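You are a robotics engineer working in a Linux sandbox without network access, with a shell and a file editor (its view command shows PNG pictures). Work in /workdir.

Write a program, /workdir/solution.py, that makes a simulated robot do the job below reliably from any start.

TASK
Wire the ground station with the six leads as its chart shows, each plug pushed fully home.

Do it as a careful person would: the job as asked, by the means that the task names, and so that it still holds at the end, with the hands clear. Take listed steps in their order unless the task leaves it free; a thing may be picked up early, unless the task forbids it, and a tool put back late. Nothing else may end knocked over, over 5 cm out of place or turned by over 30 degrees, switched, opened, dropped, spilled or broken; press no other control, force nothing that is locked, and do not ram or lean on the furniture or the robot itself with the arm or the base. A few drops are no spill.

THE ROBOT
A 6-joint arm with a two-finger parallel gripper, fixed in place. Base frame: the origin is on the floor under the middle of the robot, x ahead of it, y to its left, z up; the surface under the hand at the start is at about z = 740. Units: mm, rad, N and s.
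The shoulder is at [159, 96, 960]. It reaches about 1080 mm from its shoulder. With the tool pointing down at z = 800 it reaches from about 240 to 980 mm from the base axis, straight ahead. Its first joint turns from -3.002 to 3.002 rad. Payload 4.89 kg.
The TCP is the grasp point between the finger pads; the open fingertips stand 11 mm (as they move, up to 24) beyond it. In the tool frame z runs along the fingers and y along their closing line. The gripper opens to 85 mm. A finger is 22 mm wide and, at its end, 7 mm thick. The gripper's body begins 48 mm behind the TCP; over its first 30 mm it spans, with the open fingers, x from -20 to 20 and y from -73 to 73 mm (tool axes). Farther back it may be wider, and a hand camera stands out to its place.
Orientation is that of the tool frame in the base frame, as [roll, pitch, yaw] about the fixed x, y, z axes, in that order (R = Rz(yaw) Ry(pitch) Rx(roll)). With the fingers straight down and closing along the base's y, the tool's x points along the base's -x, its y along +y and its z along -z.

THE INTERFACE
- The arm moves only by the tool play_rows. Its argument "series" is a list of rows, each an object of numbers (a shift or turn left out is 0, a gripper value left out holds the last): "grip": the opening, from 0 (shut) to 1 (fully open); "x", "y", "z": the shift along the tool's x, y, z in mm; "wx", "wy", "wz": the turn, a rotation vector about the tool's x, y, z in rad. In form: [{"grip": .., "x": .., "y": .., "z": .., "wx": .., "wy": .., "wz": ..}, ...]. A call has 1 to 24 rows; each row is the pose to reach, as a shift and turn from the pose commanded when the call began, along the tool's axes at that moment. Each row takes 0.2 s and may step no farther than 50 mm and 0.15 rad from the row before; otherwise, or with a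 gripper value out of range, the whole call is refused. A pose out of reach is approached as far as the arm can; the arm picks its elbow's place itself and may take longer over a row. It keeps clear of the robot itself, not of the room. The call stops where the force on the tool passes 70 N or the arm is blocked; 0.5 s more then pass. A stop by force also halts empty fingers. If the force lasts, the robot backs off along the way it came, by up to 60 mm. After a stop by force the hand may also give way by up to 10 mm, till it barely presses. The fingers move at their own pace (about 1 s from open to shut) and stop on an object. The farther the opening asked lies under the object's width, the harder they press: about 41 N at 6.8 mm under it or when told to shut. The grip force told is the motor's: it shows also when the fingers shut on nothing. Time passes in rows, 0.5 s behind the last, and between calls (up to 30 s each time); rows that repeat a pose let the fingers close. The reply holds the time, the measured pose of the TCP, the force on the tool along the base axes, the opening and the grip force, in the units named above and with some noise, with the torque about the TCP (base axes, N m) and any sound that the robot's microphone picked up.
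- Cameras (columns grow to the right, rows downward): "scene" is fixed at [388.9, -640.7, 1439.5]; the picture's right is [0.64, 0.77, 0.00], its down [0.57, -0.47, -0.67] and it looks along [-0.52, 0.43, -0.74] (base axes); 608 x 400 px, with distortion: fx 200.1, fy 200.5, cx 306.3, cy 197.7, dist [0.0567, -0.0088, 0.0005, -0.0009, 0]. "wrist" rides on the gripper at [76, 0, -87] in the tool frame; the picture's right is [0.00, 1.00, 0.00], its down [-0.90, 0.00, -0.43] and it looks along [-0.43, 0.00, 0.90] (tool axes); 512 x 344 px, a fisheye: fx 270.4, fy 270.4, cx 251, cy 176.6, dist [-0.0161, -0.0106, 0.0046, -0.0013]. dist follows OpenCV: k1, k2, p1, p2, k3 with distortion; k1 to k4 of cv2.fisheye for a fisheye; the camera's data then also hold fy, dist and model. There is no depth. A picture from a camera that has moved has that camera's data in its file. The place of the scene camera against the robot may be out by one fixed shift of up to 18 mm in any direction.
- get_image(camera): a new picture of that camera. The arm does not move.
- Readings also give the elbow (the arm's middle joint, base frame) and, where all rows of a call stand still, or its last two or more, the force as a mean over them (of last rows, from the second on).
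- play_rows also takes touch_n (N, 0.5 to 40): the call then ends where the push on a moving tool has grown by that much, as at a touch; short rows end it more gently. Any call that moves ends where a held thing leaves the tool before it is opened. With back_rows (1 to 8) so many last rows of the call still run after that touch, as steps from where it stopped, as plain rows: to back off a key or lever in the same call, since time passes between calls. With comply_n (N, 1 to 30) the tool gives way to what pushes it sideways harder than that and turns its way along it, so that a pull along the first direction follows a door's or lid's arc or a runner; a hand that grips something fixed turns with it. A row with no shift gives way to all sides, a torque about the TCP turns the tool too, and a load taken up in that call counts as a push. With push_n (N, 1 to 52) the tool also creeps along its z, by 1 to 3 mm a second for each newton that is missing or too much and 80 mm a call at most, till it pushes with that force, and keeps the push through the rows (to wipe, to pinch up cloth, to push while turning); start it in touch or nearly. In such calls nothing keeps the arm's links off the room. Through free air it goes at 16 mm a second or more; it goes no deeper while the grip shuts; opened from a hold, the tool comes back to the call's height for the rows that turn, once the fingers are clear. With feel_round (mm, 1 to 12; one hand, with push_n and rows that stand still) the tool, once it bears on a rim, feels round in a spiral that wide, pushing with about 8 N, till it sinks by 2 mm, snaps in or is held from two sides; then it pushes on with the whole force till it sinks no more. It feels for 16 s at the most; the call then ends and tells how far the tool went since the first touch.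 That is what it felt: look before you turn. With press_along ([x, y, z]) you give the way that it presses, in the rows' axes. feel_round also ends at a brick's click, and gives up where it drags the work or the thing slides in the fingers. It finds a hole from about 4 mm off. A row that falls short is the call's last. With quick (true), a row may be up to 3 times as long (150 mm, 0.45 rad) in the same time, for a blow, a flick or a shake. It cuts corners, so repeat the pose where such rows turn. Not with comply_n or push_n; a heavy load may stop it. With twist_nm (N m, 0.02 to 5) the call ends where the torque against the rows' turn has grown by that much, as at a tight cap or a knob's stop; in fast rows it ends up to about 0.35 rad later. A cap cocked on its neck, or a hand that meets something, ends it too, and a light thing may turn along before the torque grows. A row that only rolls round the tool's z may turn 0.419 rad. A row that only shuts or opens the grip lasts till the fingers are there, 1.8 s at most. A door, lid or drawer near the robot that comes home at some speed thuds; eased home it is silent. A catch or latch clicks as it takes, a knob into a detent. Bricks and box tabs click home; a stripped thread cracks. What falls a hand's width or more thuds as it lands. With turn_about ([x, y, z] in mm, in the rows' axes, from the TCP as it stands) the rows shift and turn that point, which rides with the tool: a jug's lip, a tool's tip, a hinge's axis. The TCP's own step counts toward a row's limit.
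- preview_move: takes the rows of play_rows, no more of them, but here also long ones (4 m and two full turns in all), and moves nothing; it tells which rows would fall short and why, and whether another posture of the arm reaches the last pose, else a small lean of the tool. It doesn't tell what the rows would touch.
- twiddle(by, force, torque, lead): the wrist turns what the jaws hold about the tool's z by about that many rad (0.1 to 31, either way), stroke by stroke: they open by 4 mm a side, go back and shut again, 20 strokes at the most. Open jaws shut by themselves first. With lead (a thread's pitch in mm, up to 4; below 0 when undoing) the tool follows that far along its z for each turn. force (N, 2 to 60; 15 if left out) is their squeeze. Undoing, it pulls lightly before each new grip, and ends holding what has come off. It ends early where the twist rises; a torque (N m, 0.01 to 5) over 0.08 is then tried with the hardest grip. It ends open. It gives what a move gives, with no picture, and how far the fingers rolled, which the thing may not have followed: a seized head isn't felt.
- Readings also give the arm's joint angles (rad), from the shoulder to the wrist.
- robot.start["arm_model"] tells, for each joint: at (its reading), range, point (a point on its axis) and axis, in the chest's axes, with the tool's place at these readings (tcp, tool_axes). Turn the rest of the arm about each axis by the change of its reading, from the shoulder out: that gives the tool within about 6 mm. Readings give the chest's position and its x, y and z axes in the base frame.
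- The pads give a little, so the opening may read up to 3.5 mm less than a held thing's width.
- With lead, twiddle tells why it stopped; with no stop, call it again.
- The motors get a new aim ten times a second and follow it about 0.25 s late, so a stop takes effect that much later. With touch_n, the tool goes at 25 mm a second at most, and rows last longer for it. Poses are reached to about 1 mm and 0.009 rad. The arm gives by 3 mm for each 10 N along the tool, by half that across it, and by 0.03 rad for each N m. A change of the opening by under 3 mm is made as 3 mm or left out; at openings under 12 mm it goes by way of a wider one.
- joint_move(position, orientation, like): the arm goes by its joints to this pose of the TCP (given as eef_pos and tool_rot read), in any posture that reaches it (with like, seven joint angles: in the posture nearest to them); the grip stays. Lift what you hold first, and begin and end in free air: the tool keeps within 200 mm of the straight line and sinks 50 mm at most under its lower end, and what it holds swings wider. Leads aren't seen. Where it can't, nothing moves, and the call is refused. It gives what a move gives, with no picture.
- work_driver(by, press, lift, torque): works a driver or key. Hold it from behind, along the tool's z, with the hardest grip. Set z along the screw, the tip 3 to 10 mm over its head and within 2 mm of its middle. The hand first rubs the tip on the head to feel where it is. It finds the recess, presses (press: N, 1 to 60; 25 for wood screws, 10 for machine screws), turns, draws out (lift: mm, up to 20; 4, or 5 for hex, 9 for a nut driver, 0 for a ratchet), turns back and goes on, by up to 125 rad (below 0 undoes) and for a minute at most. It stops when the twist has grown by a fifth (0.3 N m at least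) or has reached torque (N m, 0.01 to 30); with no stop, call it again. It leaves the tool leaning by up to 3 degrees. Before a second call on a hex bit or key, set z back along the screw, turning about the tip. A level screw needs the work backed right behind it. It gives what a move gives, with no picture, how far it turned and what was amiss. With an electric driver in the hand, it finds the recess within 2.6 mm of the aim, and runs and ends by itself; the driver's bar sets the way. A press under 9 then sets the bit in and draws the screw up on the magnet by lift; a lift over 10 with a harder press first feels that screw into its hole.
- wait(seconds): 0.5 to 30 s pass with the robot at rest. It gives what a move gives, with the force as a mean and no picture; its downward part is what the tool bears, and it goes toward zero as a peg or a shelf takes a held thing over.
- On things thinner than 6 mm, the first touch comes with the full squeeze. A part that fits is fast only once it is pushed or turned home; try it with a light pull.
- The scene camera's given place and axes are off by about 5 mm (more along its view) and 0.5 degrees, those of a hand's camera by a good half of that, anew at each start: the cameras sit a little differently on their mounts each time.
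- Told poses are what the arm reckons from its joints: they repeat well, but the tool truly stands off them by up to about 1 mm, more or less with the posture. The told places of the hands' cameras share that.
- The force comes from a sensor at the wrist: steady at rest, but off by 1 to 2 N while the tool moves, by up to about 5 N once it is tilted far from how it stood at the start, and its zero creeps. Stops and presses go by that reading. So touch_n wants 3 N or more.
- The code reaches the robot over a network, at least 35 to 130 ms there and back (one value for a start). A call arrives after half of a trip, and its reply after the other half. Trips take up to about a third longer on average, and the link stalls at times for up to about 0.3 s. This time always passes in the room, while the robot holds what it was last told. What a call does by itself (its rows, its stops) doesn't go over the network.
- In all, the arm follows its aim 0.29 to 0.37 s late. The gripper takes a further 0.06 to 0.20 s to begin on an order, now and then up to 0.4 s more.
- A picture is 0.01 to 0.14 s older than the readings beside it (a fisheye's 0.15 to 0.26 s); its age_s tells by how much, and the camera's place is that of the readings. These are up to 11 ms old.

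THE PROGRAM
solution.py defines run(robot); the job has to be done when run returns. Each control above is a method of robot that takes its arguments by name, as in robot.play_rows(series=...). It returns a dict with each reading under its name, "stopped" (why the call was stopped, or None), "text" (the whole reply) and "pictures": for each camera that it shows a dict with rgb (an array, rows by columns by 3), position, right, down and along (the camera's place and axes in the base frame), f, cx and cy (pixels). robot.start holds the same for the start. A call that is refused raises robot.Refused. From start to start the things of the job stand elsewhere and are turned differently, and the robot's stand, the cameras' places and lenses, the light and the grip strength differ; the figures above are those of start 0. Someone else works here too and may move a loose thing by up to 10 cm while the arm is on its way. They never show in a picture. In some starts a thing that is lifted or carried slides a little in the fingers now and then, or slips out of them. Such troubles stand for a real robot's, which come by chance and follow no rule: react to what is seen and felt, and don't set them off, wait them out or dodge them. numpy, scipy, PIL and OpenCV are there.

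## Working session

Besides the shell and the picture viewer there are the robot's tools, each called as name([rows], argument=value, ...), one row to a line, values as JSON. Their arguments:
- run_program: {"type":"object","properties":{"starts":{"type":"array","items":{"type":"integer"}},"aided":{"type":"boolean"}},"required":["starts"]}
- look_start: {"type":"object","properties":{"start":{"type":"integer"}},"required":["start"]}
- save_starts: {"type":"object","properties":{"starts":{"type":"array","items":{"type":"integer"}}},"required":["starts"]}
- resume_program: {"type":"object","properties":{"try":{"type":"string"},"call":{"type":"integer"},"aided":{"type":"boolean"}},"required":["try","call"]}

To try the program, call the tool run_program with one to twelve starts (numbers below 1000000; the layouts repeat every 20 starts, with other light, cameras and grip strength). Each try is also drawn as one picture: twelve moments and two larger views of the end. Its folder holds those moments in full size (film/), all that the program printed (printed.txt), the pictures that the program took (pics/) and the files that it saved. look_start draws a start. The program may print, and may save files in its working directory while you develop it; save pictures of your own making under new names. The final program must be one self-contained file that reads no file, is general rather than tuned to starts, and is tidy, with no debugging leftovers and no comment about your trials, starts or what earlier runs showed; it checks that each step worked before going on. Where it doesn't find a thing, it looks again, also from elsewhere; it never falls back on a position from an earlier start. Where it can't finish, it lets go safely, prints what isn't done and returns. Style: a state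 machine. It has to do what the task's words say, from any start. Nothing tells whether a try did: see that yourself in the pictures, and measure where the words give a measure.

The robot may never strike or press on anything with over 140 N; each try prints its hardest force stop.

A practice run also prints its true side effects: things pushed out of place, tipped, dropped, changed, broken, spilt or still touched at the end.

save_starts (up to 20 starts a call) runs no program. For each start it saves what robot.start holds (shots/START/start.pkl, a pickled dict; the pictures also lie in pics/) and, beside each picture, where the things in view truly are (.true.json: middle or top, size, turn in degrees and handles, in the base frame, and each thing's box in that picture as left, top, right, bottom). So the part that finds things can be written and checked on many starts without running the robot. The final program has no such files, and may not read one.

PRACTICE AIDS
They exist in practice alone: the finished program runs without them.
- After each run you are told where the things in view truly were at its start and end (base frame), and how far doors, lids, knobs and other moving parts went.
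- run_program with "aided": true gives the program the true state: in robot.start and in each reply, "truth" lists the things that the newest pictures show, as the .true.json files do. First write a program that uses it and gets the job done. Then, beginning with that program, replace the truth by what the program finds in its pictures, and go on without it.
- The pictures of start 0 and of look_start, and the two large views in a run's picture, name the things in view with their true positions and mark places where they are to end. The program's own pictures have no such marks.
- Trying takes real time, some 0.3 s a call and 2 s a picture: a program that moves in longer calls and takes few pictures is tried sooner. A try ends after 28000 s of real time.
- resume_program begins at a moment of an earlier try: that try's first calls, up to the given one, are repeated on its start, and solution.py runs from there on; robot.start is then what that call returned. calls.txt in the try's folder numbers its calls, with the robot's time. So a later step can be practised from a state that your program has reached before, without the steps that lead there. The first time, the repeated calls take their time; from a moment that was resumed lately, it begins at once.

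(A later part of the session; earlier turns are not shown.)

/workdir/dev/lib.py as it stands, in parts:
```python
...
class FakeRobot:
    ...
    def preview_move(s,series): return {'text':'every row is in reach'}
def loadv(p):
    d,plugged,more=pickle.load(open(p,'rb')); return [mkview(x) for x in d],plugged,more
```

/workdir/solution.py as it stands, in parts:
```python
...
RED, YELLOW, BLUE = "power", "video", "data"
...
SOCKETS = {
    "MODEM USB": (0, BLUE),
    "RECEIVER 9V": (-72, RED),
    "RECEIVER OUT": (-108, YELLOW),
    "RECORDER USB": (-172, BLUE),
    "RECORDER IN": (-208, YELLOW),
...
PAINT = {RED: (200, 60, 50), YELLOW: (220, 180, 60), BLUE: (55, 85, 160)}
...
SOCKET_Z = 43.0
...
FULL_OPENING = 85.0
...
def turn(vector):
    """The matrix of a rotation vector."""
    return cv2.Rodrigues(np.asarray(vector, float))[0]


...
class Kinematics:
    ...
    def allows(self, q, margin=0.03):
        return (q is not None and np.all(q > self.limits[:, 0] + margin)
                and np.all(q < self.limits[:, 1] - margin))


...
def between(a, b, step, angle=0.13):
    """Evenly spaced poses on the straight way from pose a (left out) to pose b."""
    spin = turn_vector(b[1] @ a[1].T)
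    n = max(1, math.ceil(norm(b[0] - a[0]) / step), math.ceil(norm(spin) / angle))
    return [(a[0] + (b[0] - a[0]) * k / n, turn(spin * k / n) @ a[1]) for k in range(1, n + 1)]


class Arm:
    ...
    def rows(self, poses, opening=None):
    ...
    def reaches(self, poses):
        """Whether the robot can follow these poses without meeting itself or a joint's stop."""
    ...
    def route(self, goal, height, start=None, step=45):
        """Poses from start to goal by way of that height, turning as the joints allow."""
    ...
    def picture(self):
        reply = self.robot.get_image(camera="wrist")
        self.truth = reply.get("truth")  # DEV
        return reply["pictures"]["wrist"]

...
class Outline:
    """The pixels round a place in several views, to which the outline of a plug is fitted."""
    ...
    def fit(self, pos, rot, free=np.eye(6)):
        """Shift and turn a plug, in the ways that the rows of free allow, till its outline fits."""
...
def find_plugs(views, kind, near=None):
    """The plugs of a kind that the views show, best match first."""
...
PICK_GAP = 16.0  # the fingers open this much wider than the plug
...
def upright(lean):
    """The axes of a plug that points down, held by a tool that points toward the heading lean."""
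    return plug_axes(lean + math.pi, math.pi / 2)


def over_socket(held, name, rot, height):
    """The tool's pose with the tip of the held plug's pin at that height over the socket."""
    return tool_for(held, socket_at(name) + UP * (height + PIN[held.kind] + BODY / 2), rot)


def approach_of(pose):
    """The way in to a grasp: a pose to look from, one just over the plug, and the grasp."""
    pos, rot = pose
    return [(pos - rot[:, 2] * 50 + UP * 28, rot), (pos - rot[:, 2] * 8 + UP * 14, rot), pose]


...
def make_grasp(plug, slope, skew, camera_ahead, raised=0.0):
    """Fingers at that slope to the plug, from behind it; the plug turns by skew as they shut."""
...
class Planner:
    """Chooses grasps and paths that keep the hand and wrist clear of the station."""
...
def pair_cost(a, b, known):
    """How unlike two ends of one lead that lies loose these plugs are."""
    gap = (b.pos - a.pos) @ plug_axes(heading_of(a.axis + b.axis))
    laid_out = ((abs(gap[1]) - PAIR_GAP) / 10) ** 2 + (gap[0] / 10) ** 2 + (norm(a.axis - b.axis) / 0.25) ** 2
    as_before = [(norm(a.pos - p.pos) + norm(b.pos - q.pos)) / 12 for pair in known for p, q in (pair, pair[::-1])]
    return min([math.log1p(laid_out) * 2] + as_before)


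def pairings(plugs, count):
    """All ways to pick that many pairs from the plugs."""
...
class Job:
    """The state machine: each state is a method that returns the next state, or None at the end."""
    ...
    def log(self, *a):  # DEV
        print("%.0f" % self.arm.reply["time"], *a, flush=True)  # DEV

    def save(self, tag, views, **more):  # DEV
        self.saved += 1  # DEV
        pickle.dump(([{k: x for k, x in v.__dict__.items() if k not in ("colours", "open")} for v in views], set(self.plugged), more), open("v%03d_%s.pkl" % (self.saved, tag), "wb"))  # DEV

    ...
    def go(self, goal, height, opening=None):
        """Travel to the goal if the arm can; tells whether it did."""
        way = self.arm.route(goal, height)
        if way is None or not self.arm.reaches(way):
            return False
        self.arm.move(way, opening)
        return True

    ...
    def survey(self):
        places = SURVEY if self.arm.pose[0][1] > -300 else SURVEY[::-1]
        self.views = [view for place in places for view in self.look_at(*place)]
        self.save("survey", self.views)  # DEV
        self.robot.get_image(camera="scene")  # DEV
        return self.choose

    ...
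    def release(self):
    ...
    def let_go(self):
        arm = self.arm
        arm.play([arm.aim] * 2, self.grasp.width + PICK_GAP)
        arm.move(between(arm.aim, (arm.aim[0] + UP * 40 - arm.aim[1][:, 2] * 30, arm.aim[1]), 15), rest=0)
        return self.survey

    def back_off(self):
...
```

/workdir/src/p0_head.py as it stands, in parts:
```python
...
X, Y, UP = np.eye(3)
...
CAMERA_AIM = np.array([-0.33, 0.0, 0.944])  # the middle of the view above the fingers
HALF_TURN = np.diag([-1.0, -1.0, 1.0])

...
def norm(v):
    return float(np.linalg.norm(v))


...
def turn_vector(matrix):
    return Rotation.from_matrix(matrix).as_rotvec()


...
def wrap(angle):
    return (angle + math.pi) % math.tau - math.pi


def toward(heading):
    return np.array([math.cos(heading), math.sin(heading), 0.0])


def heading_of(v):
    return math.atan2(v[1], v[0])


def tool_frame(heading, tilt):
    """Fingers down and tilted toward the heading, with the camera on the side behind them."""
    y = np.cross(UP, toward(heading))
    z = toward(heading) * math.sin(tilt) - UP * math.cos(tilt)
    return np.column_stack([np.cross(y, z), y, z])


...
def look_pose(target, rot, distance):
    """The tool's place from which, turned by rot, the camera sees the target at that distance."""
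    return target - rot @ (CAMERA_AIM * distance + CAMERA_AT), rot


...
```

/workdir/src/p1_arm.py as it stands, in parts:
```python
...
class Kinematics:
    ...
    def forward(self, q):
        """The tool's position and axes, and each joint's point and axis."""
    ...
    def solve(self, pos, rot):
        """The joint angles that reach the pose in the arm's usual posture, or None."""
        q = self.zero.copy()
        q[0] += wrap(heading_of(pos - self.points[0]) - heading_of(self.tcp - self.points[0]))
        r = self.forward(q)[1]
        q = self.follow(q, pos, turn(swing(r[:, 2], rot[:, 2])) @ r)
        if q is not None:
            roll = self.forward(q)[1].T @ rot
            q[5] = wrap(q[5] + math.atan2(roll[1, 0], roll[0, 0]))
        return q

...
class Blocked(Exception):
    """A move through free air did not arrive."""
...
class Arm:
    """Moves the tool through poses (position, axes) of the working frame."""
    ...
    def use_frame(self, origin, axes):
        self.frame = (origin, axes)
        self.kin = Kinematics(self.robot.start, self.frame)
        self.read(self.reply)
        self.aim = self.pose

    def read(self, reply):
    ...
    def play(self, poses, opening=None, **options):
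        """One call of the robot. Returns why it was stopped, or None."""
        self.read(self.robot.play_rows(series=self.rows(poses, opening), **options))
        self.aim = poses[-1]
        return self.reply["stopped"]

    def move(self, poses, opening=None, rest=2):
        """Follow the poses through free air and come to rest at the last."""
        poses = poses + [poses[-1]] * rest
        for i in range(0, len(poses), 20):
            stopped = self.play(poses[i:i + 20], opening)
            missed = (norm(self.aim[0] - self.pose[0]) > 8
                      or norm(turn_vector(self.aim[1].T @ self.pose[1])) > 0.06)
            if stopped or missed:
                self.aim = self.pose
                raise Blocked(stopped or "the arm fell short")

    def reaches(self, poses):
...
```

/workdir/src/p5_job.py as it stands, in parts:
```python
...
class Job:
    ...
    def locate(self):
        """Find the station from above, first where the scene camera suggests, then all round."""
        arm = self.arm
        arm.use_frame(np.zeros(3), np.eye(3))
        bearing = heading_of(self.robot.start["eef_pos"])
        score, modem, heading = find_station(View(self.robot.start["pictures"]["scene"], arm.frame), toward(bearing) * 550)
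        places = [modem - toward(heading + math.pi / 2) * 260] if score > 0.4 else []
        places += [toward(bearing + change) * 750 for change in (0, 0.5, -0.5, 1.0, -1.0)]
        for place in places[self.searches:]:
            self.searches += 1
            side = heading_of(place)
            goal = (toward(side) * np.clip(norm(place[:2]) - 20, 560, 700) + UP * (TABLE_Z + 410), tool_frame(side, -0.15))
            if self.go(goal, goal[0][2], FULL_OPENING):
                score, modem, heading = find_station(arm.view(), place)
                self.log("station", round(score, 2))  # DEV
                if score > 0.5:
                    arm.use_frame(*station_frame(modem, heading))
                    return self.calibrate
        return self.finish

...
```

View /workdir/view/a.png

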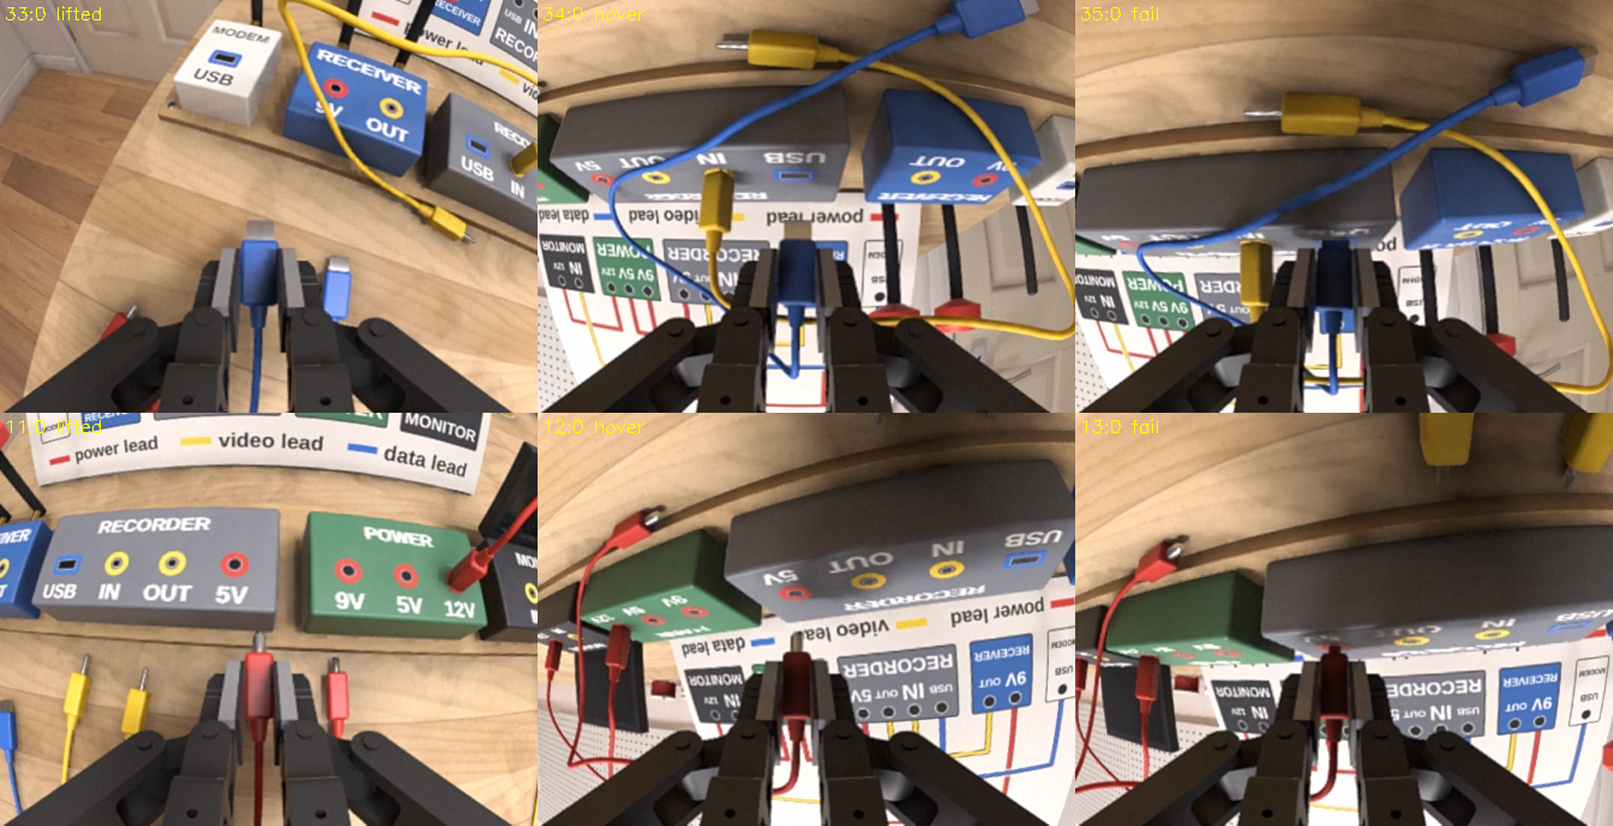

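```bash
cd /workdir; for r in 007 008 009 010; do echo == $r; grep -v "^ *$" runs/${r}_start9/printed.txt | cut -c1-150 | head -42; done | head -150
```

```text
== 007
shut 12.2 [375.6, -481.9, 765.2] [-3.138, -0.874, -1.11] F [-1.2, 1.9, 1.3] T [-0.1, -0.05, 0.0] w 11.8 q6 3.028 None [] {}
hover 35.9 [412.0, -524.9, 830.1] [-3.14, 0.702, 2.36] F [-1.2, 1.1, 0.6] T [-0.07, -0.06, -0.01] w 11.8 q6 -0.433 None [] {}
touch 37.9 [412.4, -525.4, 826.5] [-3.14, 0.702, 2.36] F [-0.3, -0.4, 0.6] T [-0.05, -0.1, 0.02] w 11.8 q6 -0.431 stopped in row 7: the force on the t
tip rel [ 0.3 -0.5 -0.9]
feel 41.3 [412.2, -525.0, 812.9] [-3.141, 0.742, 2.363] F [-0.9, 0.5, 2.3] T [-0.09, -0.08, 0.01] w 11.8 q6 -0.433 stopped in row 4: it sank and bears
tip rel [  1.5  -1.2 -13.7]
open 42.9 [412.2, -525.0, 812.9] [-3.141, 0.742, 2.363] F [-1.6, 0.8, 0.7] T [-0.03, -0.09, 0.02] w 20.7 q6 -0.433 None [] {}
away 45.9 [348.3, -461.2, 990.3] [-3.141, 0.742, 2.363] F [-1.2, 1.3, -0.6] T [-0.17, -0.16, -0.04] w 20.7 q6 -0.545 None [] {}
resync [ 0.1 -0.3 21.3]
resync [ 0.1 -0.3 21.3]
shut 58.6 [374.1, -380.1, 786.6] [-3.134, -0.869, -0.843] F [-0.8, 1.3, 0.6] T [-0.08, 0.0, -0.07] w 0.0 q6 2.791 None [] {}
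hover 69.4 [462.8, -473.6, 825.6] [-3.137, 0.698, 2.358] F [-1.2, 1.3, 0.3] T [-0.12, -0.1, -0.01] w 0.0 q6 -0.311 None [] {}
touch 74.2 [462.7, -473.5, 808.5] [-3.137, 0.698, 2.358] F [-1.0, 1.1, 1.2] T [-0.13, -0.11, -0.03] w 0.0 q6 -0.311 stopped in row 20: the force on th
tip rel [ -0.5   0.5 -14. ]
feel 91.5 [461.0, -473.1, 808.3] [-3.136, 0.704, 2.352] F [-3.1, 6.1, 9.6] T [-0.07, -0.19, 0.03] w 0.0 q6 -0.307 None [] {}
tip rel [ -2.2   0.6 -14.1]
open 93.5 [460.9, -473.0, 808.6] [-3.136, 0.702, 2.351] F [-1.9, 1.4, 0.8] T [-0.14, -0.14, -0.02] w 20.7 q6 -0.305 None [] {}
resync [ 0.8 -2.3 -3.6]
away 96.6 [398.8, -411.5, 984.2] [-3.138, 0.702, 2.36] F [-1.2, 1.0, -0.3] T [-0.12, -0.13, -0.02] w 20.7 q6 -0.394 None [] {}
== 008
{'stopped': None, 'text': 'every row is in reach', 'every row is in reach': '', 'truth': [{'name': 'power lead', 'centre': [604.0, -92.0, 743.0], 'cor
== 009
shut [376.8, -483.9, 766.0] [-1.6, 1.6, 0.8] 11.8 3.025 
turned [375.7, -477.8, 855.7] [-1.0, 2.1, 0.1] 11.8 -0.038 
hover [418.4, -519.5, 828.4] [-1.5, 2.0, 0.8] 11.8 0.005 
touch [418.7, -520.1, 824.1] [-1.0, 2.5, 0.9] 11.8 0.005 stopped in row 7: the force on the tool changed by
tip rel [ 0.4 -0.4 -1.1]
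feel [418.4, -518.7, 810.7] [-1.8, 0.5, 1.4] 11.8 -0.003 stopped in row 4: it sank and bears again, or is h
tip rel [  1.1  -1.4 -13.2]
open [418.3, -518.7, 810.7] [-2.3, 1.3, 0.3] 20.7 -0.003 
away [363.4, -444.7, 984.6] [-1.6, 1.3, -0.6] 20.7 -0.047 
shut [375.8, -381.8, 765.6] [-0.8, 0.8, 1.2] 11.8 2.786 
turned [427.2, -426.7, 850.4] [-2.0, 2.3, -0.9] 11.8 0.086 
hover [469.4, -469.3, 823.1] [-1.0, 1.4, 0.8] 11.8 0.115 
touch [469.9, -470.0, 819.9] [0.0, 0.7, 1.1] 11.8 0.115 stopped in row 6: the force on the tool changed by
tip rel [ 0.9 -1.  -0.4]
feel [469.4, -468.7, 810.0] [-1.5, 0.8, 2.6] 11.8 0.106 stopped in row 4: it sank and bears again, or is h
tip rel [ 1.  -1.2 -9.3]
open [469.6, -469.0, 808.9] [-1.9, 1.0, 0.6] 20.7 0.106 
away [413.6, -394.9, 983.9] [-1.3, 1.3, -0.5] 20.7 0.087 
shut [473.5, -308.3, 765.1] [-1.5, 1.4, 0.8] 11.8 2.817 
turned [517.8, -336.4, 850.4] [-1.3, 2.0, -0.1] 11.8 0.326 
hover [559.6, -378.1, 822.9] [-1.9, 1.6, 0.5] 11.8 0.323 
touch [560.4, -379.4, 819.9] [0.1, 0.3, 1.7] 11.8 0.321 stopped in row 7: the force on the tool changed by
tip rel [ 1.  -1.  -0.3]
feel [558.8, -377.8, 814.2] [-1.5, 0.3, 1.0] 11.8 0.323 stopped in row 4: it sank and bears again, or is h
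tip rel [ 0.9 -1.  -4.8]
open [558.8, -377.8, 814.2] [-1.6, 0.7, -0.1] 20.7 0.323 
away [502.7, -304.4, 988.7] [-1.4, 1.8, -0.4] 20.7 0.354 
shut [538.4, -223.4, 765.8] [-1.3, 1.0, 0.2] 11.8 2.918 
turned [636.0, -217.4, 855.3] [-1.2, 1.5, 0.1] 11.8 0.635 
hover [678.3, -260.3, 828.2] [-1.6, 2.0, 0.6] 11.8 0.597 
touch [678.3, -260.7, 824.5] [-1.3, 0.9, 2.3] 11.8 0.595 stopped in row 7: the force on the tool changed by
tip rel [-0.1 -1.  -0.8]
feel [679.4, -259.3, 810.8] [-2.0, 1.0, 1.9] 11.8 0.586 stopped in row 4: it sank and bears again, or is h
tip rel [  1.3  -1.4 -13.6]
open [679.4, -259.3, 810.8] [-1.6, 1.6, 0.5] 20.7 0.586 
away [624.3, -186.8, 985.6] [-1.7, 1.9, 0.0] 20.7 0.675 
== 010
shut [584.3, -205.1, 766.1] [-1.0, 0.3, 1.2] 15.9 2.985 
turned [582.2, -265.4, 852.5] [-0.7, 0.9, -0.2] 15.9 0.082 
RECORDER USB
   [-0.1 -0.  -0.1] cmd 0.0 [-0.67, 0.77, 0.23] [] []
   [-0.1  0.1 -0.9] cmd -1.0 [-0.96, 0.48, 0.09] [] []
   [-0.1 -0.1 -2. ] cmd -2.0 [-0.75, 0.38, 0.79] [] []
   [ 0.4 -0.2 -3.5] cmd -3.5 [-0.09, 0.41, 2.36] [] []
   [ 0.3 -0.3 -4.2] cmd -5.0 [-0.2, 0.43, 4.66] [] []
   [ 0.3 -0.4 -5.1] cmd -6.5 [-0.41, 0.85, 5.76] [] []
   [ 0.3 -0.4 -5.5] cmd -8.0 [-0.64, 0.94, 8.49] [] []
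   [ 0.1 -0.3 -6.5] cmd -9.5 [-0.4, 0.71, 8.97] [] []
   [ 0.6 -0.5 -7.1] cmd -11.0 [-0.92, 0.78, 11.34] [] []
   [ 0.6 -0.5 -7.4] cmd -12.5 [-1.15, 0.91, 13.38] [] []
   [ 0.4 -0.3 -7.7] cmd -14.0 [-1.2, 1.07, 15.39] [] []
   [  0.5  -0.2 -11.6] cmd -15.5 [-1.02, 0.66, 10.43] [] [('heard', 'snap')]
   [  0.5  -0.2 -11.8] cmd -17.0 [-1.87, 1.26, 13.97] [] []
   [  0.5  -0.2 -11.8] cmd -18.5 [-2.0, 1.29, 16.25] [] []
   [  0.6  -0.2 -11.8] cmd -20.0 [-2.49, 1.7, 19.94] [] []
   [  0.6  -0.3 -11.8] cmd -21.5 [-2.64, 1.84, 22.3] [] []
   [  0.6  -0.4 -12. ] cmd -23.0 [-2.69, 1.91, 24.66] [] []
   [  0.7  -0.4 -12.1] cmd -24.5 [-2.66, 2.01, 28.78] [] []
   [  1.1  -0.7 -13.6] cmd -26.0 [-1.89, 1.01, 28.69] [] []
   [  1.1  -0.8 -13.8] cmd -27.5 [-2.44, 1.58, 30.54] [] []
   [  1.1  -0.8 -13.9] cmd -29.0 [-2.88, 2.09, 34.55] [] []
   [  1.1  -0.8 -13.8] cmd -30.5 [-3.0, 2.14, 36.85] [] []
   [  1.1  -0.8 -13.8] cmd -27.5 [-2.33, 1.6, 31.57] [] []
   [  1.   -0.8 -13.8] cmd -24.5 [0.78, -0.13, 25.36] [] []
   [  1.   -0.7 -13.9] cmd -21.5 [1.0, -0.48, 20.65] [] []
   [  1.   -0.6 -13.8] cmd -18.5 [1.63, -0.98, 14.71] [] []
   [  0.8  -0.6 -13.8] cmd -15.5 [2.27, -1.48, 8.56] [] []
   [  0.9  -0.7 -13.8] cmd -12.5 [2.59, -1.87, 1.92] [] []
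   [  1.   -0.8 -13.7] cmd -11.5 [2.64, -1.92, -0.36] [] []
   [  1.   -0.7 -13.7] cmd -10.5 [2.87, -2.12, -2.18] [] []
   [  1.   -0.6 -13.8] cmd -9.5 [3.13, -2.36, -3.96] [] []
   [  0.9  -0.7 -13.7] cmd -8.5 [3.32, -2.51, -5.92] [] []
time: 68.3 | eef_pos: [625.3, -308.2, 807.7] | tool_rot: [3.138, 0.815, 2.355] | contact_force: [-2.4, 1.8, 29.1] | mean force: [-1.41, 1.35, 22.19] |
   [  1.1  -0.9 -14. ] cmd -14.0 [-1.41, 1.35, 22.19] [] []
open [625.3, -308.1, 807.8] [-1.5, 0.8, 0.6] 21.5 0.073 
resync [  0.6  -1.4 -12.2]
away [560.4, -243.8, 971.7] [-2.2, 1.6, -0.4] 21.5 0.091 
shut [472.8, -307.1, 766.6] [-1.1, 0.8, 0.2] 11.8 2.819 
turned [517.4, -335.2, 851.3] [-2.0, 1.7, -0.1] 11.8 0.323 
```

```bash
cd /workdir; mkdir -p old; cp -r src old/src_v1; python3 - <<'E'
import re
def sub(path,a,b,n=1):
    s=open(path).read(); assert a in s,(path,a); open(path,'w').write(s.replace(a,b) if n==0 else s.replace(a,b,n))
sub('src/p0_head.py','''    """Fingers down and tilted toward the heading, with the camera on the side behind them."""
    y = np.cross(UP, toward(heading))''','''    """Fingers down and tilted toward the heading, with the camera ahead of them and on top."""
    y = np.cross(toward(heading), UP)''')
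sub('src/p1_arm.py','''        """The joint angles that reach the pose in the arm's usual posture, or None."""
        q = self.zero.copy()
        q[0] += wrap(heading_of(pos - self.points[0]) - heading_of(self.tcp - self.points[0]))
''','''        """The joint angles that reach the pose in the working posture, or None."""
        q = np.r_[self.zero[0], POSTURE]
        q[0] += wrap(heading_of(pos - self.points[0]) - heading_of(self.forward(q)[0] - self.points[0]))
''')
sub('src/p0_head.py','''HALF_TURN =''','''POSTURE = (0.45, 1.85, -0.25, -math.pi / 2, 0.0)  # wrist above the tool's axis, so that the hand can lie level
HALF_TURN =''')
sub('src/p1_arm.py','''        self.aim = poses[-1]
        return self.reply["stopped"]
''','''        self.aim = self.pose if self.reply["stopped"] else poses[-1]
        return self.reply["stopped"]
''')
sub('src/p1_arm.py','''            stopped = self.play(poses[i:i + 20], opening)
            missed = (norm(self.aim[0] - self.pose[0]) > 8
                      or norm(turn_vector(self.aim[1].T @ self.pose[1])) > 0.06)
            if stopped or missed:
                self.aim = self.pose
                raise Blocked(stopped or "the arm fell short")
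''','''            stopped = self.play(poses[i:i + 20], opening, **options)
            missed = (norm(self.aim[0] - self.pose[0]) > 8
                      or norm(turn_vector(self.aim[1].T @ self.pose[1])) > 0.06)
            if stopped or missed:
                self.aim = self.pose
                raise Blocked(stopped or "the arm fell short")
        self.aim = self.pose

    def joint_move(self, pose, like):
        """Go by the joints to the pose, in the posture nearest to like. Tells whether the robot did."""
        origin, axes = self.frame
        try:
            self.read(self.robot.joint_move(position=(origin + axes @ pose[0]).tolist(), like=like,
                                            orientation=Rotation.from_matrix(axes @ pose[1]).as_euler("xyz").tolist()))
        except self.robot.Refused as e:
            print(e)  # DEV
            return False
        self.aim = self.pose
        return not self.reply["stopped"]
''')
sub('src/p1_arm.py','def move(self, poses, opening=None, rest=2):','def move(self, poses, opening=None, rest=2, **options):')
E
cat > dev/t15.py <<'E'
exec(open('/workdir/dev/lib.py').read())
np.set_printoptions(precision=2)
for s,f in ((3,'runs/014_start23'),(16,'runs/014_start36'),(9,'runs/014_start29')):
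    V,_,_=loadv(f+'/v001_survey.pkl'); arm=Arm(FakeRobot(s)); arm.use_frame(*V[0].frame); k=arm.kin
    print('base',k.points[0])
    for y in (0,-270,-518):
        print(y,'ins',k.solve(np.array([-17,y,62.]),tool_frame(0,1.31)), 'lean',k.solve(np.array([-17,y,62.]),tool_frame(0.7,1.31)), 'pick',k.solve(np.array([-45,y,22.]),tool_frame(0,-0.26)),'sur',k.solve(*look_pose(np.array([-100,y,0.]),tool_frame(0,0.4),310)))
    q=k.solve(np.array([-17,-270,62.]),tool_frame(0,1.31)); print(k.forward(q)[2].round())
E
python3 dev/t15.py
```

```text
base [-691.11 -255.9   220.6 ]
0 ins [-0.53  0.73  1.77  0.66 -1.82  0.07] lean [-0.84  0.75  1.76  0.58 -0.84 -0.24] pick None sur [-0.53  0.53  1.37 -0.85 -1.67  0.24]
-270 ins [-1.13  0.64  1.99  0.78 -1.24 -0.09] lean [-1.37  0.86  1.59  0.12 -0.39 -0.71] pick [-1.    1.32  0.49 -1.58 -1.62 -0.2 ] sur [-1.13  0.37  1.61 -0.78 -1.44 -0.32]
-518 ins [-1.59  0.76  1.73  0.55 -0.8  -0.26] lean [-1.69  1.29  0.89 -1.09 -0.26 -1.7 ] pick None sur [-1.59  0.55  1.36 -0.94 -1.29 -0.76]
[[-691. -256.  221.]
 [-645. -126.  221.]
 [-450. -334.  562.]
 [-268. -399.  221.]
 [-225. -279.  221.]
 [-154. -270.   99.]]
base [-690.58 -305.23  219.08]
0 ins [-0.43  0.77  1.68  0.61 -1.91  0.09] lean [-0.74  0.76  1.72  0.58 -0.94 -0.2 ] pick None sur [-0.43  0.59  1.27 -0.9  -1.71  0.33]
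-270 ins [-1.01  0.64  1.99  0.78 -1.35 -0.06] lean [-1.28  0.81  1.67  0.27 -0.45 -0.58] pick [-0.93  1.32  0.49 -1.59 -1.61 -0.14] sur [-1.01  0.37  1.61 -0.77 -1.48 -0.21]
-518 ins [-1.51  0.72  1.82  0.62 -0.87 -0.23] lean [-1.64  1.19  1.06 -0.82 -0.26 -1.5 ] pick None sur [-1.51  0.49  1.45 -0.9  -1.31 -0.69]
[[-691. -305.  219.]
 [-659. -171.  219.]
 [-443. -356.  561.]
 [-254. -400.  221.]
 [-225. -276.  221.]
 [-154. -270.   99.]]
base [-641.08 -354.48  220.26]
0 ins [-0.31  0.77  1.7   0.61 -2.03  0.13] lean [-0.63  0.71  1.82  0.66 -1.04 -0.16] pick None sur [-0.31  0.57  1.31 -0.9  -1.75  0.45]
-270 ins [-0.92  0.58  2.12  0.86 -1.45 -0.03] lean [-1.24  0.71  1.87  0.44 -0.49 -0.52] pick [-0.86  1.16  0.84 -1.41 -1.59 -0.07] sur [-0.92  0.27  1.74 -0.73 -1.52 -0.12]
-518 ins [-1.51  0.63  2.02  0.74 -0.88 -0.22] lean [-1.65  1.07  1.36 -0.68 -0.26 -1.54] pick [-1.23  1.2   0.74 -1.44 -1.68 -0.43] sur [-1.5   0.34  1.67 -0.82 -1.31 -0.68]
[[-641. -354.  220.]
 [-623. -218.  220.]
 [-408. -378.  575.]
 [-241. -399.  221.]
 [-225. -273.  221.]
 [-154. -270.   99.]]
```

```bash
cd /workdir; cat > dev/x1.py <<'E'

SURVEY = [(-100, -10), (-130, -160), (-90, -310), (-130, -460), (-100, -610)]
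class Exp(Job):
    def look_at(self, x, y, distance=310, tilts=(0.4, 0.55, 0.7)):
        return Job.look_at(self, x, y, distance, tilts)

    def calibrate(self):
        arm = self.arm
        pose = look_pose(np.array([-100, -270, 0.]), tool_frame(0, 0.5), 400)
        q = arm.kin.solve(*pose)
        like = np.zeros(7); like[arm.kin.joints] = q
        ok = arm.joint_move(pose, like.tolist())
        self.log("flip", ok, q.round(2), arm.q, arm.reply["text"][-200:])
        pictures = []
        for y, tilts, roll, distance in ((-100, (0.4, 0.55), 0, 200), (-400, (0.4, 0.55), 0, 200),
                                         (-400, (1.1, 0.9), 0, 200), (-120, (1.1, 0.9), 0, 200),
                                         (-150, (0.6,), 1.4, 230), (-350, (0.7, 0.55), -1.4, 220)):
            poses = (look_pose(np.array([0, y, SOCKET_Z]), tool_frame(0, tilt) @ turn(UP * roll), distance) for tilt in tilts)
            if any(self.go(pose, 0) for pose in poses):
                pictures.append(self.arm.picture())
        result = calibrate(pictures, self.arm.frame)
        frame, self.arm.mount = result
        self.arm.use_frame(*frame)
        self.log("calib", len(pictures), frame[0].round(1), arm.mount.round(2), "base", arm.kin.points[0].round())
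        return self.first

    def first(self):
        self.survey()
        self.variant = int(abs(self.robot.start["eef_pos"][0]) * 10)
        for n, (kind, name, pick) in enumerate(((YELLOW, "MONITOR IN", 0), (RED, "RECORDER 5V", 1), (BLUE, "RECORDER USB", 0), (RED, "RECEIVER 9V", 2))):
            if n == 0:
                self.all = {k: find_plugs(self.views, k) for k in PAINT}
                self.log(self.all)
            plugs = self.all[kind][:{RED: 6, YELLOW: 4, BLUE: 2}[kind]]
            pairs = min(pairings(plugs, len(plugs) // 2), key=lambda pairs: sum(pair_cost(*pair, []) for pair in pairs))
            pairs.sort(key=lambda pair: pair[0].pos[1] + pair[1].pos[1])
            try:
                self.one(sorted(pairs[pick], key=lambda p: p.pos[1]), name, n)
            except Blocked as e:
                self.log("blocked", e)
                self.back_off()
        return None

    def one(self, pair, name, n):
        arm = self.arm
        v = (self.variant + n) % 4
        planner = Planner(arm, self.plugged, self.views, [])
        for skew in (0, 0.1, -0.1, 0.2, -0.2):
            q = arm.kin.solve(*make_grasp(pair[0], 1.31, skew, False).pose)
            if arm.kin.allows(q, 0.06): break
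        w = np.sign(q[5])
        s = w if v % 2 == 0 else -w     # partner's side
        plug = pair[0] if s > 0 else pair[1]
        for skew in (0, 0.1, -0.1, 0.2, -0.2, 0.3, -0.3):
            grasp = make_grasp(plug, 1.31, skew, False); q = arm.kin.solve(*grasp.pose)
            if arm.kin.allows(q, 0.06) and np.sign(q[5]) == w: break
        self.log(name, "variant", v, "w", w, "s", s, plug, q.round(2), "held", grasp.held)
        look, over, pose = approach_of(grasp.pose)
        if not self.go(look, 230, grasp.width + PICK_GAP):
            self.log("no go"); return
        view = arm.view(); self.save("near", [view], plug=plug.__dict__)
        outline = Outline([view], plug.kind, plug.pos)
        if outline.views:
            now = outline.fit(plug.pos, plug.rot, np.eye(6)[[0, 1, 5]])
            self.log("  near", now, (now.pos - plug.pos).round(1))
            if now.match < 0.55: return
        arm.move(between(arm.aim, over, 20))
        arm.move(between(arm.aim, pose, 7))
        self.log("  down", arm.force.round(1), (arm.pose[0] - pose[0]).round(1), turn_vector(arm.pose[1] @ pose[1].T).round(3))
        arm.move([arm.aim], 0, rest=1)
        self.log("  shut", arm.opening, arm.force.round(1), (arm.pose[0] - pose[0]).round(1))
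        if abs(arm.opening - grasp.width) > 1.5:
            self.grasp = grasp; self.let_go(); return
        held = grasp.held
        H = 100 if v < 2 else 330
        a = (np.r_[min(pose[0][0], -150), pose[0][1], H], pose[1])
        arm.move(between(arm.aim, (pose[0] + UP * 30, pose[1]), 15) + between((pose[0] + UP * 30, pose[1]), a, 25))
        self.robot.get_image(camera="scene")
        end = over_socket(held, name, upright(0), 25)
        b = (np.r_[-170, end[0][1], H], end[1])
        way = arm.route(b, 0, step=20)
        if way is None or not arm.reaches(way):
            self.log("no way", self.robot.preview_move(series=arm.rows([b]))["text"]); self.grasp = grasp; self.let_go(); return
        arm.move(way)
        self.robot.get_image(camera="scene")
        c = (np.r_[-170, end[0][1], 100], end[1])
        arm.move(between(arm.aim, c, 20) + between(c, end, 15))
        at = lambda h: over_socket(held, name, upright(0), h)
        arm.move(between(arm.aim, at(4), 8))
        self.save("hover", [arm.view()], held=held.__dict__, name=name)
        f0 = arm.force
        prof = []
        for d in range(0, 12):
            arm.play([(arm.aim[0] - UP * 2.5, at(0)[1])] * 2)
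            f = arm.force - f0
            prof.append("%.1f/%.1f%s" % ((arm.pose[0] - at(0)[0])[2], f[2], "S" if arm.reply.get("heard") else ""))
            if d == 1: self.save("touch", [arm.view()], held=held.__dict__, name=name)
            if f[2] > 21: break
        self.log("  push", f0.round(1), " ".join(prof), (arm.pose[0] - at(0)[0]).round(1), f.round(1))
        self.save("pushed", [arm.view()], held=held.__dict__, name=name)
        arm.play(between(arm.aim, arm.pose, 5) + [arm.pose])
        self.grasp = grasp
        self.plugged.add(name)
        self.release()
        self.robot.get_image(camera="scene")
        y = SOCKETS[name][0]
        views = [v for p in ((-100, y + 130), (-130, y), (-100, y - 130)) for v in self.look_at(*p)]
        self.save("survey", views)
        new = [p for p in find_plugs(views, plug.kind) if p.match > 0.68 and all(norm(p.pos - o.pos) > 8 for o in self.all[plug.kind])]
        for p in new: p.pos = p.pos - (0, y, 0)
        self.log("  RESULT v", v, "w", w, "s", s, name, new)
        print("R v", v, "w", w, "s", s, name, new)

def run(robot):
    Exp(robot).run()
E
cat src/p*.py dev/x1.py > solution.py; python3 -m py_compile solution.py
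```

```text
(no output)
```

run_program(starts=[3,9,16,7], aided=true)

```text
start 3: the program ran to its end; ended at 0 s after 0 calls; force stops 0; side effects: none; picture: runs/015_start3/film.png
truly, at the start (base frame, mm): power lead middle [542.0, -127.0, 743.0]; power plug middle [636.0, -195.0, 746.0], turned 43.0 degrees; power plug middle [604.0, -225.0, 746.0], turned 43.0 degrees; power lead middle [388.0, -398.0, 743.0]; power plug middle [467.0, -482.0, 746.0], turned 32.0 degrees; power plug middle [430.0, -506.0, 746.0], turned 32.0 degrees; power lead middle [248.0, -406.0, 742.0]; power plug middle [347.0, -467.0, 746.0], turned 47.0 degrees; power plug middle [317.0, -499.0, 746.0], turned 47.0 degrees; video lead middle [458.0, -321.0, 743.0]; video plug middle [549.0, -402.0, 746.0], turned 26.0 degrees; video plug middle [509.0, -421.0, 746.0], turned 26.0 degrees; video lead middle [229.0, -552.0, 743.0]; data lead middle [442.0, -238.0, 742.0]; data plug middle [549.0, -282.0, 744.0], turned 57.0 degrees; data plug middle [525.0, -319.0, 744.0], turned 57.0 degrees
truly, at the end (base frame, mm): power lead middle [542.0, -127.0, 743.0]; power plug middle [636.0, -195.0, 746.0], turned 43.0 degrees; power plug middle [604.0, -225.0, 746.0], turned 43.0 degrees; power lead middle [388.0, -398.0, 743.0]; power plug middle [467.0, -482.0, 746.0], turned 32.0 degrees; power plug middle [430.0, -506.0, 746.0], turned 32.0 degrees; power lead middle [248.0, -406.0, 742.0]; power plug middle [347.0, -467.0, 746.0], turned 47.0 degrees; power plug middle [317.0, -499.0, 746.0], turned 47.0 degrees; video lead middle [458.0, -321.0, 743.0]; video plug middle [549.0, -402.0, 746.0], turned 26.0 degrees; video plug middle [509.0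, -421.0, 746.0], turned 26.0 degrees; video lead middle [229.0, -552.0, 743.0]; data lead middle [442.0, -238.0, 742.0]; data plug middle [549.0, -282.0, 744.0], turned 57.0 degrees; data plug middle [525.0, -319.0, 744.0], turned 57.0 degrees
Not plugged in: MODEM USB, RECEIVER 9V, RECEIVER OUT, RECORDER USB, RECORDER IN, RECORDER OUT, RECORDER 5V, POWER 9V, POWER 5V, POWER 12V, MONITOR IN, MONITOR 12V

start 9: the program ran to its end; ended at 0 s after 0 calls; force stops 0; side effects: none; picture: runs/015_start9/film.png
truly, at the start (base frame, mm): power lead middle [604.0, -92.0, 743.0]; power plug middle [716.0, -122.0, 746.0], turned 64.0 degrees; power plug middle [697.0, -161.0, 746.0], turned 64.0 degrees; power lead middle [379.0, -269.0, 743.0]; power plug middle [485.0, -316.0, 746.0], turned 55.0 degrees; power plug middle [460.0, -352.0, 746.0], turned 55.0 degrees; power lead middle [292.0, -322.0, 743.0]; power plug middle [385.0, -392.0, 746.0], turned 42.0 degrees; power plug middle [353.0, -421.0, 746.0], turned 42.0 degrees; video lead middle [440.0, -195.0, 743.0]; video plug middle [553.0, -231.0, 746.0], turned 62.0 degrees; video plug middle [532.0, -269.0, 746.0], turned 62.0 degrees; video lead middle [302.0, -411.0, 743.0]; video plug middle [384.0, -499.0, 746.0], turned 23.0 degrees; video plug middle [343.0, -516.0, 746.0], turned 23.0 degrees; data lead middle [505.0, -140.0, 742.0]
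truly, at the end (base frame, mm): power lead middle [604.0, -92.0, 743.0]; power plug middle [716.0, -122.0, 746.0], turned 64.0 degrees; power plug middle [697.0, -161.0, 746.0], turned 64.0 degrees; power lead middle [379.0, -269.0, 743.0]; power plug middle [485.0, -316.0, 746.0], turned 55.0 degrees; power plug middle [460.0, -352.0, 746.0], turned 55.0 degrees; power lead middle [292.0, -322.0, 743.0]; power plug middle [385.0, -392.0, 746.0], turned 42.0 degrees; power plug middle [353.0, -421.0, 746.0], turned 42.0 degrees; video lead middle [440.0, -195.0, 743.0]; video plug middle [553.0, -231.0, 746.0], turned 62.0 degrees; video plug middle [532.0, -269.0, 746.0], turned 62.0 degrees; video lead middle [302.0, -411.0, 743.0]; video plug middle [384.0, -499.0, 746.0], turned 23.0 degrees; video plug middle [343.0, -516.0, 746.0], turned 23.0 degrees; data lead middle [505.0, -140.0, 742.0]
Not plugged in: MODEM USB, RECEIVER 9V, RECEIVER OUT, RECORDER USB, RECORDER IN, RECORDER OUT, RECORDER 5V, POWER 9V, POWER 5V, POWER 12V, MONITOR IN, MONITOR 12V

start 16: the program ran to its end; ended at 0 s after 0 calls; force stops 0; side effects: none; picture: runs/015_start16/film.png
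truly, at the start (base frame, mm): power lead middle [559.0, -60.0, 742.0]; power plug middle [639.0, -144.0, 746.0], turned 32.0 degrees; power plug middle [601.0, -168.0, 746.0], turned 32.0 degrees; power lead middle [412.0, -375.0, 743.0]; power plug middle [512.0, -435.0, 746.0], turned 48.0 degrees; power plug middle [482.0, -468.0, 746.0], turned 48.0 degrees; power lead middle [259.0, -434.0, 743.0]; power plug middle [374.0, -446.0, 746.0], turned 73.0 degrees; power plug middle [361.0, -488.0, 746.0], turned 73.0 degrees; video lead middle [501.0, -269.0, 743.0]; video plug middle [590.0, -347.0, 746.0], turned 38.0 degrees; video plug middle [555.0, -375.0, 746.0], turned 38.0 degrees; video lead middle [258.0, -524.0, 743.0]; video plug middle [349.0, -600.0, 746.0], turned 40.0 degrees; video plug middle [315.0, -628.0, 746.0], turned 40.0 degrees; data lead middle [526.0, -192.0, 742.0]
truly, at the end (base frame, mm): power lead middle [559.0, -60.0, 742.0]; power plug middle [639.0, -144.0, 746.0], turned 32.0 degrees; power plug middle [601.0, -168.0, 746.0], turned 32.0 degrees; power lead middle [412.0, -375.0, 743.0]; power plug middle [512.0, -435.0, 746.0], turned 48.0 degrees; power plug middle [482.0, -468.0, 746.0], turned 48.0 degrees; power lead middle [259.0, -434.0, 743.0]; power plug middle [374.0, -446.0, 746.0], turned 73.0 degrees; power plug middle [361.0, -488.0, 746.0], turned 73.0 degrees; video lead middle [501.0, -269.0, 743.0]; video plug middle [590.0, -347.0, 746.0], turned 38.0 degrees; video plug middle [555.0, -375.0, 746.0], turned 38.0 degrees; video lead middle [258.0, -524.0, 743.0]; video plug middle [349.0, -600.0, 746.0], turned 40.0 degrees; video plug middle [315.0, -628.0, 746.0], turned 40.0 degrees; data lead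 middle [526.0, -192.0, 742.0]
Not plugged in: MODEM USB, RECEIVER 9V, RECEIVER OUT, RECORDER USB, RECORDER IN, RECORDER OUT, RECORDER 5V, POWER 9V, POWER 5V, POWER 12V, MONITOR IN, MONITOR 12V

start 7: the program ran to its end; ended at 0 s after 0 calls; force stops 0; side effects: none; picture: runs/015_start7/film.png
truly, at the start (base frame, mm): power lead middle [546.0, -300.0, 743.0]; power plug middle [656.0, -339.0, 746.0], turned 59.0 degrees; power plug middle [633.0, -377.0, 746.0], turned 59.0 degrees; power lead middle [389.0, -468.0, 743.0]; power plug middle [451.0, -566.0, 746.0], turned 21.0 degrees; power plug middle [410.0, -581.0, 746.0], turned 22.0 degrees; power lead middle [242.0, -518.0, 743.0]; power plug middle [329.0, -594.0, 746.0], turned 38.0 degrees; power plug middle [295.0, -621.0, 746.0], turned 38.0 degrees; video lead middle [386.0, -398.0, 744.0]; video plug middle [481.0, -454.0, 746.0], turned 39.0 degrees; video plug middle [458.0, -502.0, 746.0], turned 45.0 degrees; video lead middle [119.0, -586.0, 742.0]; video plug middle [215.0, -654.0, 746.0], turned 44.0 degrees; video plug middle [183.0, -685.0, 746.0], turned 44.0 degrees; data lead middle [461.0, -370.0, 742.0]
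truly, at the end (base frame, mm): power lead middle [546.0, -300.0, 743.0]; power plug middle [656.0, -339.0, 746.0], turned 59.0 degrees; power plug middle [633.0, -377.0, 746.0], turned 59.0 degrees; power lead middle [389.0, -468.0, 743.0]; power plug middle [451.0, -566.0, 746.0], turned 21.0 degrees; power plug middle [410.0, -581.0, 746.0], turned 22.0 degrees; power lead middle [242.0, -518.0, 743.0]; power plug middle [329.0, -594.0, 746.0], turned 38.0 degrees; power plug middle [295.0, -621.0, 746.0], turned 38.0 degrees; video lead middle [386.0, -398.0, 744.0]; video plug middle [481.0, -454.0, 746.0], turned 39.0 degrees; video plug middle [458.0, -502.0, 746.0], turned 45.0 degrees; video lead middle [119.0, -586.0, 742.0]; video plug middle [215.0, -654.0, 746.0], turned 44.0 degrees; video plug middle [183.0, -685.0, 746.0], turned 44.0 degrees; data lead middle [461.0, -370.0, 742.0]
Not plugged in: MODEM USB, RECEIVER 9V, RECEIVER OUT, RECORDER USB, RECORDER IN, RECORDER OUT, RECORDER 5V, POWER 9V, POWER 5V, POWER 12V, MONITOR IN, MONITOR 12V
```

```bash
cd /workdir; python3 - <<'E'
def sub(path,a,b,n=1):
    s=open(path).read(); assert a in s,(path,a); open(path,'w').write(s.replace(a,b) if n==0 else s.replace(a,b,n))
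sub('src/p5_job.py','''tool_frame(side, -0.15))
            if self.go(goal, goal[0][2], FULL_OPENING):''','''tool_frame(side, -0.15) @ HALF_TURN)
            if arm.joint_move(goal, list(self.robot.start["joint angles"])):''')
E
cat src/p*.py dev/x1.py > solution.py; python3 -m py_compile solution.py
```

```text
(no output)
```

run_program(starts=[3,16], aided=true)

```text
start 3: the program ran to its end; ended at 167 s after 122 calls; force stops 0; side effects: none; picture: runs/016_start3/film.png
truly, at the start (base frame, mm): power lead middle [542.0, -127.0, 743.0]; power plug middle [636.0, -195.0, 746.0], turned 43.0 degrees; power plug middle [604.0, -225.0, 746.0], turned 43.0 degrees; power lead middle [388.0, -398.0, 743.0]; power plug middle [467.0, -482.0, 746.0], turned 32.0 degrees; power plug middle [430.0, -506.0, 746.0], turned 32.0 degrees; power lead middle [248.0, -406.0, 742.0]; power plug middle [347.0, -467.0, 746.0], turned 47.0 degrees; power plug middle [317.0, -499.0, 746.0], turned 47.0 degrees; video lead middle [458.0, -321.0, 743.0]; video plug middle [549.0, -402.0, 746.0], turned 26.0 degrees; video plug middle [509.0, -421.0, 746.0], turned 26.0 degrees; video lead middle [229.0, -552.0, 743.0]; data lead middle [442.0, -238.0, 742.0]; data plug middle [549.0, -282.0, 744.0], turned 57.0 degrees; data plug middle [525.0, -319.0, 744.0], turned 57.0 degrees
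truly, at the end (base frame, mm): power lead middle [746.0, -322.0, 823.0]; power plug middle [663.0, -277.0, 755.0], turned -138.0 degrees; power plug middle [677.0, -359.0, 797.0], turned -135.0 degrees; power lead middle [388.0, -398.0, 743.0]; power plug middle [467.0, -482.0, 746.0], turned 32.0 degrees; power plug middle [430.0, -506.0, 746.0], turned 32.0 degrees; power lead middle [248.0, -406.0, 742.0]; power plug middle [347.0, -467.0, 746.0], turned 47.0 degrees; power plug middle [317.0, -499.0, 746.0], turned 47.0 degrees; video lead middle [458.0, -322.0, 743.0]; video plug middle [549.0, -402.0, 746.0], turned 26.0 degrees; video plug middle [509.0, -421.0, 746.0], turned 26.0 degrees; video lead middle [229.0, -552.0, 743.0]; video plug middle [306.0, -641.0, 746.0], turned 30.0 degrees; video plug middle [268.0, -663.0, 746.0], turned 30.0 degrees; data lead middle [541.0, -434.0, 783.0]
R v 0 w 1.0 s 1.0 RECORDER USB [d(-136.3 60.0 8.9 h123 t-3 r89 m0.91), d(-2.1 0.2 56.3 h180 t83 r-1 m0.78)]
R v 1 w -1.0 s 1.0 RECEIVER 9V [p(-67.9 49.1 13.8 h-165 t35 r33 m0.94), p(-0.2 0.1 55.2 h-28 t89 r-27 m0.89)]

start 16: the program ran to its end; ended at 191 s after 130 calls; force stops 0; side effects: none; picture: runs/016_start16/film.png
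truly, at the start (base frame, mm): power lead middle [559.0, -60.0, 742.0]; power plug middle [639.0, -144.0, 746.0], turned 32.0 degrees; power plug middle [601.0, -168.0, 746.0], turned 32.0 degrees; power lead middle [412.0, -375.0, 743.0]; power plug middle [512.0, -435.0, 746.0], turned 48.0 degrees; power plug middle [482.0, -468.0, 746.0], turned 48.0 degrees; power lead middle [259.0, -434.0, 743.0]; power plug middle [374.0, -446.0, 746.0], turned 73.0 degrees; power plug middle [361.0, -488.0, 746.0], turned 73.0 degrees; video lead middle [501.0, -269.0, 743.0]; video plug middle [590.0, -347.0, 746.0], turned 38.0 degrees; video plug middle [555.0, -375.0, 746.0], turned 38.0 degrees; video lead middle [258.0, -524.0, 743.0]; video plug middle [349.0, -600.0, 746.0], turned 40.0 degrees; video plug middle [315.0, -628.0, 746.0], turned 40.0 degrees; data lead middle [526.0, -192.0, 742.0]
truly, at the end (base frame, mm): power lead middle [592.0, -38.0, 741.0]; power plug middle [633.0, -137.0, 746.0], turned 6.0 degrees; power plug middle [599.0, -159.0, 746.0], turned 10.0 degrees; power lead middle [499.0, -518.0, 820.0]; power plug middle [521.0, -421.0, 748.0], turned -119.0 degrees; power plug middle [568.0, -468.0, 797.0], turned -136.0 degrees; power lead middle [259.0, -434.0, 743.0]; power plug middle [374.0, -446.0, 746.0], turned 73.0 degrees; power plug middle [361.0, -488.0, 746.0], turned 73.0 degrees; video lead middle [499.0, -271.0, 743.0]; video plug middle [590.0, -347.0, 746.0], turned 38.0 degrees; video plug middle [555.0, -375.0, 746.0], turned 38.0 degrees; video lead middle [258.0, -524.0, 743.0]; video plug middle [349.0, -600.0, 746.0], turned 40.0 degrees; video plug middle [315.0, -628.0, 746.0], turned 40.0 degrees; data lead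 middle [583.0, -408.0, 788.0]
R v 0 w 1.0 s 1.0 RECORDER 5V [p(-66.7 -0.7 6.0 h108 t-0 r0 m0.91), p(-0.6 0.2 55.3 h134 t89 r38 m0.90)]
R v 1 w 1.0 s -1.0 RECORDER USB [d(-86.8 54.7 4.0 h119 t-0 r0 m0.94), d(-2.8 0.0 56.9 h169 t81 r-14 m0.76)]
```

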